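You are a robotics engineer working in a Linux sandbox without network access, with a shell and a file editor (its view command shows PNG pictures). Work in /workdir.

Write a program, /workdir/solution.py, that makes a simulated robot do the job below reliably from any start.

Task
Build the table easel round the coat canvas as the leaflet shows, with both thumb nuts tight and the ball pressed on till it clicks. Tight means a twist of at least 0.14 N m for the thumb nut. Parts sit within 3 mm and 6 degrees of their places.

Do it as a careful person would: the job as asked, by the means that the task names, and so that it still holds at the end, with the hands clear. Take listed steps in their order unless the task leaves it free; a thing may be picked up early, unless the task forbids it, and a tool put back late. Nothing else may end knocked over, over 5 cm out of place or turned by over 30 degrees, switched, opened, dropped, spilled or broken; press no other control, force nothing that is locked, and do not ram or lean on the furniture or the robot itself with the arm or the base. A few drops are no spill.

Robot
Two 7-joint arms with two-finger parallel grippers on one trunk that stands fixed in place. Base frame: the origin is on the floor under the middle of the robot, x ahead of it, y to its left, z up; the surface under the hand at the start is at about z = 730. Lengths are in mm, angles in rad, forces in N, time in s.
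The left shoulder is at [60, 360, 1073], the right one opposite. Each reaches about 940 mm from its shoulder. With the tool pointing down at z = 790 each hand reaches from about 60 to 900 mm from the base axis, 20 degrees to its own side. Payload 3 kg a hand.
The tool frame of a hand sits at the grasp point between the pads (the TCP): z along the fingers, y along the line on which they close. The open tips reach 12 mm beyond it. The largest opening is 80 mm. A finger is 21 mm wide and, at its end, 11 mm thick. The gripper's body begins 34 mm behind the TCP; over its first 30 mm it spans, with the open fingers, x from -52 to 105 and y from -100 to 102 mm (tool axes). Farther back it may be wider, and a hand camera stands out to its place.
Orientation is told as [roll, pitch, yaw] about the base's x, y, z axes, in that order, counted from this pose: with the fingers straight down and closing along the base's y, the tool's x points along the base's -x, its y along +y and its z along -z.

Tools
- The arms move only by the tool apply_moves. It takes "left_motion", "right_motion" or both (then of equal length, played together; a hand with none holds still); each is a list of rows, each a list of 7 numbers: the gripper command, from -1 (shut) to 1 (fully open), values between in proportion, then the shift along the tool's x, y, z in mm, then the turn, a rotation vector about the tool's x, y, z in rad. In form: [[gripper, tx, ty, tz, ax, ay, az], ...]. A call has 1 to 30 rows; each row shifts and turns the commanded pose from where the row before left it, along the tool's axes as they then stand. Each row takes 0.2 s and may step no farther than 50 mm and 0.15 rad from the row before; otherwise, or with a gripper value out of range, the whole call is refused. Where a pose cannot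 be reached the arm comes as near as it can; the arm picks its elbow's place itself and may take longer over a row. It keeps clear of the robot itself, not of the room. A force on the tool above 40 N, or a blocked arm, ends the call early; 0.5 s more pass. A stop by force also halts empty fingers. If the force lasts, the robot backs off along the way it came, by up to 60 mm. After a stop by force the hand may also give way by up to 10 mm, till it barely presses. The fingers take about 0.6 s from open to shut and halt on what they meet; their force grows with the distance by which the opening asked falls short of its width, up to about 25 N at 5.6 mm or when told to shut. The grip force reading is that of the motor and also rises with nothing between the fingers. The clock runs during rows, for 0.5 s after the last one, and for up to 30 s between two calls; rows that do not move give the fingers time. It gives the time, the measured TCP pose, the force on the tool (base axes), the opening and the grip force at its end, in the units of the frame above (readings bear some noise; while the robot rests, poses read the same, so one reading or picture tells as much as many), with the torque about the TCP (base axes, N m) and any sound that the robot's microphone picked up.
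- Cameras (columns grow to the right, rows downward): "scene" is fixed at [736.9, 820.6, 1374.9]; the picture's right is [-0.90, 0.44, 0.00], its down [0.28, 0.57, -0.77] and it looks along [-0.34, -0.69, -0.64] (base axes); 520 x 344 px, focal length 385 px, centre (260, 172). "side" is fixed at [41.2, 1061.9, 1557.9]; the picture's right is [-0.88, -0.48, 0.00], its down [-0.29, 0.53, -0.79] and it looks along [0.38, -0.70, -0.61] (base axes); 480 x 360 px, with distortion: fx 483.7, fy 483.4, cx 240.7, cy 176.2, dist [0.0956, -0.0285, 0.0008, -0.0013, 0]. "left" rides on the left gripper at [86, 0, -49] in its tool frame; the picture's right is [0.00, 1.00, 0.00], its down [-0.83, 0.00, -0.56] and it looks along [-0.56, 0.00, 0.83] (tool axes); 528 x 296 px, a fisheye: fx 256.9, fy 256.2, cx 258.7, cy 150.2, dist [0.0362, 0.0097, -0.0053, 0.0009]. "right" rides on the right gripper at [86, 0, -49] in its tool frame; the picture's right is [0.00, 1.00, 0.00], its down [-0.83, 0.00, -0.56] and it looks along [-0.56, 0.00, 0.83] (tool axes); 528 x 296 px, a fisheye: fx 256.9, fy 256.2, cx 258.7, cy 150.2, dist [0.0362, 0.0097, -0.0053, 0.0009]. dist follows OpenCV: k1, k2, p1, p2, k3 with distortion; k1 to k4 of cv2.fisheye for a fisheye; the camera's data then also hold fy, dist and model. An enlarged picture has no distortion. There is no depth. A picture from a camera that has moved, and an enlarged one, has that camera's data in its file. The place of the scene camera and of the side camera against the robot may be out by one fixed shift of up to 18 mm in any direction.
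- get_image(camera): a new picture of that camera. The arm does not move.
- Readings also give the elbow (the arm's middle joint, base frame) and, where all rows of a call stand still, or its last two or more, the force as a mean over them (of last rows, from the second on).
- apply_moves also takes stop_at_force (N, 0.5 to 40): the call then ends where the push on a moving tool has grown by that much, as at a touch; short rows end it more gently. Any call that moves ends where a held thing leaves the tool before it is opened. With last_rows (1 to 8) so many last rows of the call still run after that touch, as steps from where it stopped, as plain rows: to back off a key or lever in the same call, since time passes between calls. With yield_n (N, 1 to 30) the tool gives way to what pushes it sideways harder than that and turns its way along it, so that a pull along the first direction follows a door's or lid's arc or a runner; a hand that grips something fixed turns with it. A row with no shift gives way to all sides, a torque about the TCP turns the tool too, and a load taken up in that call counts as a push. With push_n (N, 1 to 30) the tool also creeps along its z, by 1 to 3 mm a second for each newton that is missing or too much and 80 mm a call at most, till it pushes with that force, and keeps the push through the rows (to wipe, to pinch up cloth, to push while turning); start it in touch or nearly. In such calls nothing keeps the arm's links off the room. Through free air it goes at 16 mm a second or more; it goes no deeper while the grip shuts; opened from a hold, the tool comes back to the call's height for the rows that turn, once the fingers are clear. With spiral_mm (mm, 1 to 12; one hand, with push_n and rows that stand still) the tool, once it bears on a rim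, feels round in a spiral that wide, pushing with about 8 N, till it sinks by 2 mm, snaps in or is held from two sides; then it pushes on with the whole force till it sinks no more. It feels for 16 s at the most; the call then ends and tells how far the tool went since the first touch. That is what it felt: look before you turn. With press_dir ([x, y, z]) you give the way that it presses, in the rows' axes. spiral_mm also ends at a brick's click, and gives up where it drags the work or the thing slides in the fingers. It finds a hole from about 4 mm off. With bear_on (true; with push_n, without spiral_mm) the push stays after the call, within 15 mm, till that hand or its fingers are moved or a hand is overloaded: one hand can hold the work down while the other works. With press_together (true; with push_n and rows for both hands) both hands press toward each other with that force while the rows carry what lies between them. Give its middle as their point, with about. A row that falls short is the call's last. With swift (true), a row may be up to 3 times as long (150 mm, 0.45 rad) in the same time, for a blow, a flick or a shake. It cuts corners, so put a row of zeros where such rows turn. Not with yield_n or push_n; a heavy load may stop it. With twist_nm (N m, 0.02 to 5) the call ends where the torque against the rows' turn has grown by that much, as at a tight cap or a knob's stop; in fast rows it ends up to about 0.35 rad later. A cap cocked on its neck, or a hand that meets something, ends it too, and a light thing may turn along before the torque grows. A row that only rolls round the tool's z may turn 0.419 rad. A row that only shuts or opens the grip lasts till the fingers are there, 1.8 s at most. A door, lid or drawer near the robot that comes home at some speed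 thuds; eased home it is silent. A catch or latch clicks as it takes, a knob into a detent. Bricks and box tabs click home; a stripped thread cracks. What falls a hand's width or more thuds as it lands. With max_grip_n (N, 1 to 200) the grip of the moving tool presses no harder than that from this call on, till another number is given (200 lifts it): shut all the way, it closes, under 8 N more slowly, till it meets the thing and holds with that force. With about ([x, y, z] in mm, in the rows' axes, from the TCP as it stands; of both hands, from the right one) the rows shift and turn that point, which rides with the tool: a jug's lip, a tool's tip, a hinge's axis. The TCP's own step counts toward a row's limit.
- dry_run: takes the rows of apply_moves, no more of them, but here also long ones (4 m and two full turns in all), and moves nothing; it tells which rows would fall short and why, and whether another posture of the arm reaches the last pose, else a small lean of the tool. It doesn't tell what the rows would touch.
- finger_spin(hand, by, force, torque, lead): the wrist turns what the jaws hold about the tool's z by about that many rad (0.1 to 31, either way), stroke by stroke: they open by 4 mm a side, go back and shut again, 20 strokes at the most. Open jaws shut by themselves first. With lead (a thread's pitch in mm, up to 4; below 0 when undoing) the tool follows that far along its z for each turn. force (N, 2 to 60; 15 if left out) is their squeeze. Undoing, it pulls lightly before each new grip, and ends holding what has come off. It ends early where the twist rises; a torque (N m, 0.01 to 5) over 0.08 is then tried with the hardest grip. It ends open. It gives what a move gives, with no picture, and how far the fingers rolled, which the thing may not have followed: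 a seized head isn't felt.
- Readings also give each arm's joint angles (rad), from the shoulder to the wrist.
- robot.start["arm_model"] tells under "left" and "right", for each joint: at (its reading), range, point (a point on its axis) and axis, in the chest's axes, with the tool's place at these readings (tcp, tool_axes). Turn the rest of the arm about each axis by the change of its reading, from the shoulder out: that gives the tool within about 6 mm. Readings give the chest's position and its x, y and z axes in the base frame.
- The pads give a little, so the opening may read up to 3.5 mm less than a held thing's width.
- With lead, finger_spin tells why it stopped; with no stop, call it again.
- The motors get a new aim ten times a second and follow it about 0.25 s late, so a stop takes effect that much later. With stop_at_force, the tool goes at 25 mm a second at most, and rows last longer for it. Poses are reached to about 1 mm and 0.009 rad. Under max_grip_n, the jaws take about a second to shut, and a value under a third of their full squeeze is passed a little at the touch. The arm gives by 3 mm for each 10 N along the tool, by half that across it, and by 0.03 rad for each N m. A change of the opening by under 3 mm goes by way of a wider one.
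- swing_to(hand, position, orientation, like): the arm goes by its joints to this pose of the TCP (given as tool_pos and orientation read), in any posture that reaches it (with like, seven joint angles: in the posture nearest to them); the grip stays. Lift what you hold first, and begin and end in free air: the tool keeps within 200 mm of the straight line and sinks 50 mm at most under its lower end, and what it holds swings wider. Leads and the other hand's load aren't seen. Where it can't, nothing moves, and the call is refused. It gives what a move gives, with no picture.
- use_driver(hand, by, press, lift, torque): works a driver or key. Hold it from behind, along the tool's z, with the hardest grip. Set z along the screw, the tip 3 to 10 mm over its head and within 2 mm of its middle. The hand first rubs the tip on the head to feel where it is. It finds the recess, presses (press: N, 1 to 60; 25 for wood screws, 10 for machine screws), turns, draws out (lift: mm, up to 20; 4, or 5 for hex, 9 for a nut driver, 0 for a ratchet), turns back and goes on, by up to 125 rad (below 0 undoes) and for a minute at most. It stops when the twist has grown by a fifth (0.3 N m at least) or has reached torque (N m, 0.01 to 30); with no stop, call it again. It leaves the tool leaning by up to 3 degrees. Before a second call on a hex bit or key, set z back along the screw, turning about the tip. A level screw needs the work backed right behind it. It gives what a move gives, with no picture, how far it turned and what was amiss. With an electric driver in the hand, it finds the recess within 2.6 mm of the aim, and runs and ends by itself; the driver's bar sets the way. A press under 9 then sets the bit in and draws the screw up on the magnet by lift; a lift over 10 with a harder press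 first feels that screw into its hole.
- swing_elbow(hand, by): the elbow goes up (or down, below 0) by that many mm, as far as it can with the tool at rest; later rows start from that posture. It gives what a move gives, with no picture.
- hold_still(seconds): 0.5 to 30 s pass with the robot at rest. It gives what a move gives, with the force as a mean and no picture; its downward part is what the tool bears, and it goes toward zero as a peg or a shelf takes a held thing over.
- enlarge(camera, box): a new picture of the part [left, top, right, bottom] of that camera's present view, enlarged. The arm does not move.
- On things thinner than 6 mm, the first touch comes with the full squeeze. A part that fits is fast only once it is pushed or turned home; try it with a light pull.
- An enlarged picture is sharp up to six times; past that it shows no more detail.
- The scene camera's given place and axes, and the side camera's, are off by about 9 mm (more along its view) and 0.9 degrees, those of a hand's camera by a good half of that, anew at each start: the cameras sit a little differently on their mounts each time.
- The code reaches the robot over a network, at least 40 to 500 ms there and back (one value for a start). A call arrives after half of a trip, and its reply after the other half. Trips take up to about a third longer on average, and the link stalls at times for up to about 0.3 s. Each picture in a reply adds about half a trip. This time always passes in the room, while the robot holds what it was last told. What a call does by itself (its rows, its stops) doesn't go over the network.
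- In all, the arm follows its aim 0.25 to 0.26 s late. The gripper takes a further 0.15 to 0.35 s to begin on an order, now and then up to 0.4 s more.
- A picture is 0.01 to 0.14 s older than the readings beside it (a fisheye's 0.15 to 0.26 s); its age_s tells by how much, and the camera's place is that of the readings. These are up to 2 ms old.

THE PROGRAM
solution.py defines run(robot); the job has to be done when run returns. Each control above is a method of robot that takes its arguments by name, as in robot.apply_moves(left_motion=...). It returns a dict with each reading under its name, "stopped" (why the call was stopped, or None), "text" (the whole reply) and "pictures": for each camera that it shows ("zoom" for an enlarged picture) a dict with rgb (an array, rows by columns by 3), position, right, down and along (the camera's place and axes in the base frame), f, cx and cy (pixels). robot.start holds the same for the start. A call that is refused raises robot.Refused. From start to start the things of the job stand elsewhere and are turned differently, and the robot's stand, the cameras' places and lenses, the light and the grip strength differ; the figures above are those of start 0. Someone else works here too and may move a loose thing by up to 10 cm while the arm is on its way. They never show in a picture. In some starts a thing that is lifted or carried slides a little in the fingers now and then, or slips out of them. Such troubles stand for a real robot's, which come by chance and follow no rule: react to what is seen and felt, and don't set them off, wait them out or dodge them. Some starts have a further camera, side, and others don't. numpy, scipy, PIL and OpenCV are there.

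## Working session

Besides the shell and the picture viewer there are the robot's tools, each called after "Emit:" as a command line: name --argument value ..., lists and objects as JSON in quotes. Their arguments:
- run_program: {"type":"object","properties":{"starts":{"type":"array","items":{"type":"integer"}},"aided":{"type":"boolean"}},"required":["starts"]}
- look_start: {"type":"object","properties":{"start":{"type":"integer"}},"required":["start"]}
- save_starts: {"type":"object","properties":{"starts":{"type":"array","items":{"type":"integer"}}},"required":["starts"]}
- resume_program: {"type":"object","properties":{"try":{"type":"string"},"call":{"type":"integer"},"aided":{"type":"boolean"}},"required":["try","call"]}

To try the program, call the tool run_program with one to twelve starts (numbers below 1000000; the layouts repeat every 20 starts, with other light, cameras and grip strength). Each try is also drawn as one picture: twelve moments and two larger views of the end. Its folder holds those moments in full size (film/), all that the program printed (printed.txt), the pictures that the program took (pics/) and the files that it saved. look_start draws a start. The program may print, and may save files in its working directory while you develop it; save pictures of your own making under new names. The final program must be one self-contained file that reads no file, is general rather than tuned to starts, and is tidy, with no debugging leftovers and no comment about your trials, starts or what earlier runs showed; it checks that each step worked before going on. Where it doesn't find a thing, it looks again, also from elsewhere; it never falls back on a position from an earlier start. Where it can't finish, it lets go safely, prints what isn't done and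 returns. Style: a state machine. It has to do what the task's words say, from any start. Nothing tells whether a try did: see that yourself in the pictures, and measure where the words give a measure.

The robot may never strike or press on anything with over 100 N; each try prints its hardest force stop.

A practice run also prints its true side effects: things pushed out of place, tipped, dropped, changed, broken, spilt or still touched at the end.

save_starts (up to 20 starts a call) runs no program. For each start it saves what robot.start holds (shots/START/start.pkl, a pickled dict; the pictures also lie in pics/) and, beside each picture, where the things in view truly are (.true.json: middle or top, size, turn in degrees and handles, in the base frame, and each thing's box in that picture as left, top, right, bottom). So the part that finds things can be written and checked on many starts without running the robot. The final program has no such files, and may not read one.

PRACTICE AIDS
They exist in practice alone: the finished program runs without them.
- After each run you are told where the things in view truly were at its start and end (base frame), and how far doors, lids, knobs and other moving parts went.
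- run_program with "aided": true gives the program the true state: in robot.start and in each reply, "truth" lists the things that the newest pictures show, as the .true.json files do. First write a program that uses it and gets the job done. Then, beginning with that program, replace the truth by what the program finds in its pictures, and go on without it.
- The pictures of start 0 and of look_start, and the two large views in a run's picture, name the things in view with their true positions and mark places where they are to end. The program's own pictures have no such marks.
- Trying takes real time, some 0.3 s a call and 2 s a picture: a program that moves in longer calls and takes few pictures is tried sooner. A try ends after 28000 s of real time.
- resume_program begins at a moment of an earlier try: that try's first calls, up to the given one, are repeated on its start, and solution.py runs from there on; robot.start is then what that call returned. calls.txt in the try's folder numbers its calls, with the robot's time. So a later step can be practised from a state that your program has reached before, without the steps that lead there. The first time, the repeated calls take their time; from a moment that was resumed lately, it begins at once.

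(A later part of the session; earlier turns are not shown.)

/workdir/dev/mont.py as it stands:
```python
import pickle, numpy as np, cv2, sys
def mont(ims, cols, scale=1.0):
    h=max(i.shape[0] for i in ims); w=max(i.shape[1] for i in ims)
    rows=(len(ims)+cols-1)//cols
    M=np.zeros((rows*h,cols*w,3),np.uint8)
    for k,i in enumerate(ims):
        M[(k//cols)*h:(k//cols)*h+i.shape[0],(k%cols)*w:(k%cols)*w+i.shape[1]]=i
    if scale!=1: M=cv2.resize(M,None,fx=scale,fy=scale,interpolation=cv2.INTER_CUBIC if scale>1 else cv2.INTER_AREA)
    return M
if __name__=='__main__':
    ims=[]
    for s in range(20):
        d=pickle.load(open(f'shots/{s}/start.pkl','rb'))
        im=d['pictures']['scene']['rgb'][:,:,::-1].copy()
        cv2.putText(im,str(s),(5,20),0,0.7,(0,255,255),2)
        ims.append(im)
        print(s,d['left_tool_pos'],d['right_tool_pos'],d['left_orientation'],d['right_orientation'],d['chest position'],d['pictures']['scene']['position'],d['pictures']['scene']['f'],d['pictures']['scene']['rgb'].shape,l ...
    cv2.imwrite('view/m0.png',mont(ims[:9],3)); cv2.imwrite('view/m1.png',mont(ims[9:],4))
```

```bash
cd /workdir; ls; wc -l src/*.py; cat build.py; cat dev/lib.py
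```

```text
build.py
dev
pics
runs
shots
solution.py
src
start0
view
  228 src/a_geometry.py
  154 src/b_parts.py
  267 src/c_vision.py
  269 src/d_arms.py
  231 src/e_world.py
  300 src/f_search.py
  212 src/g_scout.py
  142 src/h_grips.py
   55 src/i_steps.py
  176 src/k_builder.py
 2034 total
"""build.py -> final solution.py ; build.py dev [key=value ...] -> with harness (stop=regex, resume=ckfile, state=, script=)"""
import glob,sys,json,re,os
text='\n\n'.join(open(f).read() for f in sorted(glob.glob('/workdir/src/*.py')))
if sys.argv[1:]:
    text+='\n\n'+open('/workdir/dev/harness.py').read(); cfg={'resume':{}}
    for a in sys.argv[2:]:
        k,v=a.split('=',1)
        if k=='resume':
            run,pat=v.split(':'); f=sorted(glob.glob(f'/workdir/runs/{run}*/ck/*{pat}*'))
            f=f[0]; cfg['resume'][re.search(r'start(\d+)',f).group(1)]=f; print('try',f.split('/')[3],'call',int(os.path.basename(f).split('_')[0]),os.path.basename(f))
        else: cfg[k]='/workdir/'+v if k=='script' else v
    json.dump(cfg,open('/workdir/dev/cfg.json','w'))
else: text=''.join(l for l in text.splitlines(True) if not l.rstrip().endswith('# dev'))
compile(text,'solution.py','exec')
open('/workdir/solution.py','w').write(text)
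print(len(text.splitlines()),'lines')
import glob,pickle,sys,time
sys.path.insert(0,'/workdir/dev')
from mont import mont
for _f in sorted(glob.glob('/workdir/src/*.py')): exec(compile(open(_f).read(),_f,'exec'))
np.set_printoptions(precision=2,suppress=True,linewidth=160)
def overlay(view,things,up=1,col=(0,0,255),flip=True,others=(),label=None):
    im=view.rgb[:,:,::-1].copy()
    if up!=1: im=cv2.resize(im,None,fx=up,fy=up,interpolation=cv2.INTER_CUBIC)
    for sh,T in things:
        p,px,n=visible_edges(sh,T,view,others)
        for q in px: cv2.circle(im,tuple(int(round(((v+0.5)*up-0.5)*16)) for v in q),14,col,-1,cv2.LINE_AA,4)
    if flip: im=im[::-1,::-1].copy()
    if label: cv2.putText(im,label,(5,20),0,0.6,(0,255,255),2)
    return im
def p6(T): return np.r_[T[:3,3],np.degrees(rotvec(T))]
def edge_report(sh,T,views,reach=1.2):
    """per straight edge: 3D offset of the real edge from the model's"""
    acc={}
    for v in views:
        p,px,n=visible_edges(sh,T,v)
        if not len(p): continue
        sc=v.scale(apply(T,sh.centre)); off,st=nearest_edges(v,px,n,reach*sc)
        r=pixel_rates(v,apply(T,p),n)@T[:3,:3]/sc
        for i in range(len(p)):
            j=np.flatnonzero((sh.points==p[i]).all(1))
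            if not len(j): continue
            t=np.abs(sh.tangents[j[0]])
            if t.max()<0.99999: continue
            key=tuple('*' if t[a]>0.5 else round(float(p[i,a]),1) for a in range(3))
            acc.setdefault(key,[]).append((*r[i],off[i]/sc,st[i]))
    out=[]
    for k,a in sorted(acc.items(),key=lambda x:str(x[0])):
        a=np.array(a)
        if a[:,4].sum()<5: continue
        s=robust_step(a[:,:3],a[:,3],a[:,4],0.25,np.eye(3)*0.3,np.zeros(3))
        out.append('('+' '.join('*' if k[i]=='*' else f'{k[i]:g}{s[i]:+.1f}' for i in range(3))+')')
    print(' '.join(out))
NAMES={'upright':'easel upright','ledge':'easel ledge','rail':'head rail','mast':'easel mast','drawer':'pencil drawer','clamp':'canvas clamp','ball':'ball finial','peg':'brass peg','nut':'thumb nut','pot':'blue water pot','brush':'short red brush','box':'easel box','canvas':'coat canvas'}
def load_world(run):
    T,C=pickle.load(open(run+'/world.pkl','rb')); w=World()
    for k,P in T: w.add(k,P)
    w.mat=w.things[0]; cams={}
    for s,(o,st) in zip(SIDES,C): cams[s]=Camera(); cams[s].offset=o; cams[s].stretch=st
    return w,cams
def load_views(run,cams=None):
    out=[]; cams=cams or {s:Camera() for s in SIDES}
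    for tag,side,p,arms in pickle.load(open(run+'/log.pkl','rb')):
        v=View(p,cams[side]); v.side=side; v.tag=tag
        v.screens=[((finger_shape if s==side else hand_shape)(round(o)),T) for s,(T,o) in zip(SIDES,arms)]
        out.append(v)
    return out
def vs_truth(s,kind,P):
    c=apply(P,SHAPES[kind].centre)
    t=min([t for t in truth(s) if t['name']==NAMES[kind]],key=lambda t:np.linalg.norm(t['centre']-c))
    return c-t['centre'],np.degrees(np.arccos((P[:3,:3]@(Y if kind=='brush' else Z))[2])),t['tilt']
import json,os
def truth(start):
    out=[]
    for f in ('side','left','right','scene'):
        fn=f'/workdir/shots/{start%20}/pics/000_{f}.true.json'
        if os.path.exists(fn):
            for t in json.load(open(fn))['things']:
                if not any(t['name']==o['name'] and t['centre']==o['centre'] for o in out): out.append(t)
    return out

LIE=rot(np.pi/2*X)
def kit(b):
    def lying(kind,c): return Thing(kind,frame(b+c,LIE)@frame(-SHAPES[kind].centre))
    return [Thing('mat',frame(b+(-47.5,0,0))),Thing('box',frame(b)),lying('upright',(-172.5,237,15)),lying('upright',(-120.5,237,15)),lying('mast',(87.5,236,17)),Thing('canvas',frame(b+(82.5,-275,0))),Thing('brush',frame(b+(5.5,-225,13)))]
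def true_box(start):
    b=np.array([t for t in truth(start) if t['name']=='easel upright'][0]['centre'],float); u=[t['centre'] for t in truth(start) if t['name']=='easel upright']
    b=np.array([np.round((min(x[0] for x in u)+172.5-537.5)/50)*50+537.5,u[0][1]-237,738]); return b
_p6=p6
exec(compile(open('/workdir/dev/harness.py').read(),'harness','exec'))
def note(*a): print(*a)
def snap(*a,**k): pass
def ck(run,pat): return _load(sorted(glob.glob(f'/workdir/runs/{run}*/ck/*{pat}*'))[0])
def snapped(run,pat): return _load(sorted(glob.glob(f'/workdir/runs/{run}*/snap/*{pat}*.pkl'))[0])
```

```bash
cd /workdir; cat src/a_geometry.py src/b_parts.py
```

```text
import copy
import enum
import functools
import itertools
from collections import Counter, namedtuple

import cv2
import numpy as np
from scipy.linalg import block_diag
from scipy.spatial import ConvexHull, cKDTree
from scipy.spatial.transform import Rotation

# ---------------------------------------------------------------------------
# Poses (4 x 4 matrices, mm)
# ---------------------------------------------------------------------------

X, Y, Z = np.eye(3)
DEG = np.pi / 180


def unit(v):
    v = np.asarray(v, float)
    return v / np.maximum(np.linalg.norm(v, axis=-1, keepdims=True), 1e-12)


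def rot(vector):
    return cv2.Rodrigues(np.asarray(vector, float))[0]


def rotvec(R):
    return Rotation.from_matrix(R[:3, :3]).as_rotvec()


def frame(p=(0, 0, 0), R=None):
    T = np.eye(4)
    T[:3, 3] = p
    if R is not None:
        T[:3, :3] = R
    return T


def turn(vector):
    return frame(R=rot(vector))


def inv(T):
    return frame(-T[:3, :3].T @ T[:3, 3], T[:3, :3].T)


def apply(T, points):
    return np.asarray(points, float) @ T[:3, :3].T + T[:3, 3]


def shifted(T, offset):
    return frame(T[:3, 3] + offset, T[:3, :3])


def gap(A, B):
    """Distance and angle between two poses."""
    cosine = (np.trace(A[:3, :3].T @ B[:3, :3]) - 1) / 2
    return np.linalg.norm(A[:3, 3] - B[:3, 3]), np.arccos(np.clip(cosine, -1, 1))


def between(A, B, s):
    step = rotvec(A[:3, :3].T @ B[:3, :3])
    return frame(A[:3, 3] + s * (B[:3, 3] - A[:3, 3]), A[:3, :3] @ rot(s * step))


def swing(a, b):
    """The smallest rotation that takes direction a to direction b."""
    a, b = unit(a), unit(b)
    axis = np.cross(a, b)
    if np.linalg.norm(axis) < 1e-9:
        axis = np.cross(a, X if abs(a[0]) < 0.9 else Y)
    return rot(unit(axis) * np.arccos(np.clip(a @ b, -1, 1)))


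def level(T):
    """The nearest pose whose z points straight up."""
    return frame(T[:3, 3], swing(T[:3, 2], Z) @ T[:3, :3])


def tool_frame(p, approach, closing):
    z = unit(approach)
    y = unit(closing - z * (z @ closing))
    return frame(p, np.column_stack([np.cross(y, z), y, z]))


# ---------------------------------------------------------------------------
# Shapes: convex solids with the edges that show in a picture
# ---------------------------------------------------------------------------

class Shape:
    """A rigid thing, put together from blocks, turned pieces and hole rims."""

    def __init__(self, step=3.0):
        self.step = step
        self.solids = []
        self.planes = []
        self.lathes = []
        self.points = np.zeros((0, 3))
        self.tangents = np.zeros((0, 3))

    def solid(self, vertices):
        vertices = np.asarray(vertices, float)
        self.solids.append(vertices)
        self.planes.append(np.unique(ConvexHull(vertices).equations.round(5), axis=0))
        return self

    def line(self, a, b):
        a, b = np.array(a, float), np.array(b, float)
        n = int(max(3, np.linalg.norm(b - a) / self.step))
        s = np.linspace(0, 1, n + 2)[1:-1, None]
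        self.points = np.vstack([self.points, a + s * (b - a)])
        self.tangents = np.vstack([self.tangents, np.tile(unit(b - a), (n, 1))])
        return self

    def rectangle(self, x, y, z):
        """An axis-parallel rectangle: two of x, y and z are ranges."""
        c = list(itertools.product(*[np.atleast_1d(v) for v in (x, y, z)]))
        for i, j in ((0, 1), (1, 3), (3, 2), (2, 0)):
            self.line(c[i], c[j])
        return self

    def circle(self, centre, radius, axis=Z):
        a = np.linspace(0, 2 * np.pi, int(max(16, 7 * radius / self.step)), endpoint=False)
        ring = np.column_stack([np.cos(a), np.sin(a), 0 * a]) @ swing(Z, axis).T
        self.points = np.vstack([self.points, np.add(centre, radius * ring)])
        self.tangents = np.vstack([self.tangents, np.cross(axis, ring)])
        return self

    def block(self, x, y, z, edges='xyz', base=True):
        """A block with its edges along the named axes; base=False omits the lowest."""
        c = np.array(list(itertools.product(x, y, z)), float)
        for i, j in itertools.combinations(range(8), 2):
            along = np.flatnonzero(c[i] != c[j])
            if len(along) == 1 and 'xyz'[along[0]] in edges and (base or c[j, 2] != z[0]):
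                self.line(c[i], c[j])
        return self.solid(c)

    def lathe(self, profile, at=(0, 0, 0), axis=Z):
        """A convex turned piece; the profile lists (radius, height) from below."""
        profile = np.array(profile, float)
        T = frame(at, swing(Z, axis))
        self.lathes.append((profile, T))
        a = np.linspace(0, 2 * np.pi, 16, endpoint=False)
        rings = [np.column_stack([r * np.cos(a), r * np.sin(a), z + 0 * a]) for r, z in profile]
        return self.solid(apply(T, np.vstack(rings)))

    def add(self, other, T):
        """Take in another shape at a pose."""
        for vertices in other.solids:
            self.solid(apply(T, vertices))
        self.lathes += [(profile, T @ place) for profile, place in other.lathes]
        self.points = np.vstack([self.points, apply(T, other.points)])
        self.tangents = np.vstack([self.tangents, other.tangents @ T[:3, :3].T])
        return self

    def done(self, spacing=4.0):
        self.vertices = np.vstack(self.solids)
        low, high = self.vertices.min(0), self.vertices.max(0)
        self.centre = (low + high) / 2
        self.radius = np.linalg.norm(self.vertices - self.centre, axis=1).max()
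        self.cloud = np.vstack([self._surface(v, spacing) for v in self.solids])
        return self

    @staticmethod
    def _surface(vertices, spacing):
        """Points that cover a solid's surface."""
        found = []
        for a, b, c in vertices[ConvexHull(vertices).simplices]:
            n = int(np.ceil(max(np.linalg.norm(e) for e in (b - a, c - a, c - b)) / spacing * 1.5))
            u, v = np.triu_indices(n + 1)
            found.append(a + np.outer(u, b - a) / n + np.outer(n - v, c - a) / n)
        found = np.vstack(found)
        _, first = np.unique(np.round(found / spacing), axis=0, return_index=True)
        return np.vstack([vertices[::1 + len(vertices) // 40], found[first]])

    def blocks(self, eye, points, shrink=0.3):
        """Which sight lines from eye to the points pass through the shape."""
        hidden = np.zeros(len(points), bool)
        rays = points - eye
        for planes in self.planes:
            start = planes[:, :3] @ eye + planes[:, 3] + shrink
            rate = rays @ planes[:, :3].T
            rate[np.abs(rate) < 1e-9] = 1e-9
            t = -start / rate
            enter = np.where(rate < 0, t, 0).max(1)
            leave = np.where(rate > 0, t, 1).min(1)
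            hidden |= enter < np.minimum(leave, 1)
        return hidden

    def _contour(self, profile, eye):
        """Outline points and tangents of a turned piece, seen from eye."""
        r, z = profile.T
        bearing, reach = np.arctan2(eye[1], eye[0]), max(np.hypot(eye[0], eye[1]), 1e-6)
        normal = unit(np.column_stack([np.diff(z), -np.diff(r)]))
        limit = (r[:-1] - normal[:, 1] / normal[:, 0] * (eye[2] - z[:-1])) / reach
        half = np.arccos(np.clip(limit, -1, 1))
        points, tangents = [], []
        for i in np.flatnonzero(np.abs(limit) < 1):
            for a in (bearing - half[i], bearing + half[i]):
                ends = np.column_stack([r[i:i + 2] * np.cos(a), r[i:i + 2] * np.sin(a), z[i:i + 2]])
                n = int(max(1, np.linalg.norm(ends[1] - ends[0]) / self.step))
                points.append(ends[0] + np.outer((np.arange(n) + 0.5) / n, ends[1] - ends[0]))
                tangents.append(np.tile(unit(ends[1] - ends[0]), (n, 1)))
        half = np.r_[np.pi * (eye[2] < z[0]), half, np.pi * (eye[2] > z[-1])]
        for i in range(len(r)):
            n = int(abs(half[i + 1] - half[i]) * r[i] / self.step + 0.5)
            if n:
                a = half[i] + (half[i + 1] - half[i]) * (np.arange(n) + 0.5) / n
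                a = np.r_[bearing - a, bearing + a]
                points.append(np.column_stack([r[i] * np.cos(a), r[i] * np.sin(a), z[i] + 0 * a]))
                tangents.append(np.column_stack([-np.sin(a), np.cos(a), 0 * a]))
        if not points:
            return np.zeros((0, 3)), np.zeros((0, 3))
        return np.vstack(points), np.vstack(tangents)

    def edges(self, eye):
        """Points and tangents of all edges that are in sight from eye."""
        points, tangents = [self.points], [self.tangents]
        for profile, T in self.lathes:
            p, t = self._contour(profile, apply(inv(T), eye))
            points.append(apply(T, p))
            tangents.append(t @ T[:3, :3].T)
        points, tangents = np.vstack(points), np.vstack(tangents)
        seen = ~self.blocks(eye, points)
        return points[seen], tangents[seen]
# ---------------------------------------------------------------------------
# The kit. Each part's axes are those of the built easel: x to its back, z up.
# ---------------------------------------------------------------------------

DECK = 36.0                                            # top of the box over the mat
SOCKETS = frame((29.3, 0, 60.3), rot(8 * DEG * Y))     # between the two mouths; the easel leans back
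POST_Y = 50.0
RING = (-50.0, -62.0)
CLIP_X, CLIP_Y = -56.5, (-6.0, 40.0)
SLOT_Z = (8.0, 31.0)
MAT_HALF, MAT_THICKNESS = np.array([170.0, 350.0]), 8.0
TABLE = np.array([(-210.0, -915.0), (490.0, 435.0)])   # its corners, from the middle of the mat
PAGE = turn(30 * DEG * Y)                              # how the leaflet leans
PEG_HOLE, SHOULDER = 35.0, 138.0                       # over an upright's foot
PEG_PIN = 17.5


def make_socket_block():
    s = Shape(3.0).block((-16, 16), (-75, 75), (-25, 0), base=False)
    s.step = 1.5
    for y in (-POST_Y, POST_Y):
        s.rectangle((-7.3, 7.3), (y - 7.3, y + 7.3), 0)
    return s


def make_box():
    s = Shape(5.0).block((-77.5, 77.5), (-90, 90), (0, DECK), base=False).add(make_socket_block(), SOCKETS)
    s.step = 2.5
    s.rectangle(-77.5, (-29, 29), SLOT_Z)
    s.lathe([(21, DECK), (21, DECK + 6)], (*RING, 0)).circle((*RING, DECK + 6), 18).circle((*RING, DECK + 6), 21)
    for y in CLIP_Y:
        s.block((CLIP_X - 12, CLIP_X + 12), (y - 3.6, y + 3.6), (DECK, DECK + 9), edges='')
        for x in (CLIP_X - 12, CLIP_X + 7):
            s.block((x, x + 5), (y - 3.6, y + 3.6), (DECK, DECK + 16), base=False)
    return s.done()


def make_upright():
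    s = Shape().block((-7, 7), (-7, 7), (1.5, SHOULDER), base=False)
    s.block((-5.5, 5.5), (-5.5, 5.5), (0, 1.5), edges='').rectangle((-5.5, 5.5), (-5.5, 5.5), 0)
    s.step = 1.5
    s.lathe([(2.4, SHOULDER), (2.4, 165), (1.5, 166)])
    return s.circle((-7, 0, PEG_HOLE), 3.1, X).circle((7, 0, PEG_HOLE), 3.1, X).done()


def make_ledge():
    s = Shape().block((-38, 13), (-72, 72), (0, 12)).block((-38, -32.3), (-72, 72), (12, 16.7), base=False)
    s.block((-12.8, -8.5), (-38, 38), (12, 16.7), base=False)
    for y in (-POST_Y, POST_Y):
        s.rectangle((-7.5, 7.5), (y - 7.5, y + 7.5), 12)
    return s.done()


def make_rail():
    s = Shape().block((-13, 13), (-65, 65), (0, 18)).rectangle((-5.5, 5.5), (-9.5, 9.5), 18)
    return s.circle((0, -POST_Y, 18), 3.5).circle((0, POST_Y, 18), 3.5).done()


def make_mast():
    s = Shape().block((-5, 5), (-9, 9), (0, 88), edges='z').lathe([(3.5, 88), (3.5, 96.5), (2.2, 98)])
    return s.rectangle((-3.5, 3.5), (-7.5, 7.5), 0).rectangle((-4, 4), (-8, 8), 88).done()


def make_clamp():
    s = Shape(2.0).block((-37, 11), (-22, 22), (0, 16)).block((-37, -33), (-22, 22), (-6, 0))
    return s.rectangle((-5.5, 5.5), (-9.5, 9.5), 16).done()


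def make_drawer():
    s = Shape().block((0, 118.5), (-28, 28), (0, 3), edges='')
    for x, y in (((0, 6), (-28, 28)), ((113, 118.5), (-28, 28)), ((0, 118.5), (-28, -24)), ((0, 118.5), (24, 28))):
        s.block(x, y, (0, 22), edges='')
    s.rectangle((0, 118.5), (-28, 28), 0).rectangle((0, 118.5), (-28, 28), 22).rectangle((6, 113), (-24, 24), 22)
    for x, y in itertools.product((0, 118.5), (-28, 28)):
        s.line((x, y, 0), (x, y, 22))
    s.step = 1.5
    s.lathe([(3.3, 0), (3.3, 7)], (0, 0, 11), -X)
    return s.lathe([(5, 6.5), (6.1, 7.6), (6.1, 12.8), (4.8, 14)], (0, 0, 11), -X).done()


def make_peg():
    s = Shape(1.5).lathe([(1.6, 0), (2.8, 1.9), (2.8, PEG_PIN)])
    return s.lathe([(6, PEG_PIN), (6.35, PEG_PIN + 0.4), (6.35, 37.2), (4.8, 39)]).done()


def make_nut():
    s = Shape(1.5).lathe([(6.4, 0), (7, 0.6), (7, 3.8)]).lathe([(10.6, 3.8), (11.7, 4.9), (11.7, 12.9), (10.6, 14)])
    return s.circle((0, 0, 14), 3.3).circle((0, 0, 0), 3.3).done()


def make_ball():
    a = np.radians(np.arange(-56, 89, 16))
    s = Shape(1.5).lathe(np.column_stack([11.9 * np.cos(a), 11.8 + 11.9 * np.sin(a)]))
    return s.lathe([(7.5, 0), (7.5, 3)]).circle((0, 0, 0), 3.7).done()


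def make_pot():
    s = Shape(2.0).lathe([(16.5, 0), (17.05, 27.8)]).lathe([(17.4, 27.8), (17.4, 30)])
    return s.circle((0, 0, 30), 15.7).circle((0, 0, 30), 17.4).done()


def make_brush():
    s = Shape(2.0).lathe([(2.8, -60), (4.5, -42), (5, -25), (5, 20), (3.8, 40)], axis=Y)
    return s.lathe([(3.8, 40), (3.6, 48), (0.6, 60)], axis=Y).done()


def make_canvas():
    return Shape(5.0).block((-8, 8), (-50, 50), (0, 150)).done()


def make_mat():
    """The work mat with its grey rests; the origin is the middle of its top."""
    (x, y), s = MAT_HALF, Shape(8.0)
    s.rectangle((-x, x), (-y, y), 0)
    for side in (-1, 1):
        s.block((-x, x), (side * y - side, side * y), (-MAT_THICKNESS, 0), edges='')
        s.block((side * x - side, side * x), (-y, y), (-MAT_THICKNESS, 0), edges='')
    s.step = 4.0
    s.block((-16, 6), (-313, -229), (0, 20), base=False)
    for y in (-140, -170):
        s.block((101, 137), (y - 4, y + 4), (0, 7), base=False)
    for x in (117.5, 142.5):
        s.block((x - 4, x + 4), (-310, -240), (0, 16), base=False)
    for x, y in (*itertools.product((-125, -73), (202, 290)), (135, 210), (135, 270), (53, -205), (53, -251)):
        s.block((x - 12, x + 12), (y - 4, y + 4), (0, 8), edges='')
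    for x, y in itertools.product((43.5, 62.5), (-205, -251)):
        s.block((x - 2.5, x + 2.5), (y - 4, y + 4), (8, 15), edges='')
    return s.lathe([(3, 0), (3, 8)], (-74, -299, 0)).done()


def make_leaflet():
    """The leaflet on its stand; the origin is on the table, under the middle of its lower edge."""
    page = Shape(10.0).block((0, 4), (-210, 210), (6, 306), edges='').rectangle(0, (-210, 210), (6, 306))
    for z in (14.5, 102, 189, 276.5):
        page.line((0, -201, z), (0, 201, z))
    for y, z in ((-201.5, 14.5), (-121, 102), (-40.3, 14.5), (40.3, 102), (121, 14.5), (201.5, 14.5)):
        page.line((0, y, z), (0, y, 276.5))
    page.step = 3.0
    page.rectangle(0, (-158, -83), (23, 85))
    return Shape().add(page, PAGE).block((0, 190), (-210, 210), (0, 4), edges='').done(9.0)


def make_room():
    """The walls and the shelf round the table, in the mat's axes."""
    s = Shape().block((TABLE[1][0], TABLE[1][0] + 1), (TABLE[0][1], TABLE[1][1]), (0, 700), edges='')
    s.block((-400, TABLE[1][0]), (TABLE[0][1] - 1, TABLE[0][1]), (0, 700), edges='')
    return s.block((80, TABLE[1][0]), (TABLE[1][1] + 10, TABLE[1][1] + 200), (0, 700), edges='').done(30.0)


SHAPES = {'mat': make_mat(), 'leaflet': make_leaflet(), 'room': make_room(),
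          'box': make_box(), 'upright': make_upright(), 'ledge': make_ledge(), 'rail': make_rail(),
          'mast': make_mast(), 'clamp': make_clamp(), 'drawer': make_drawer(), 'peg': make_peg(),
          'nut': make_nut(), 'ball': make_ball(), 'pot': make_pot(), 'brush': make_brush(),
          'canvas': make_canvas()}
```

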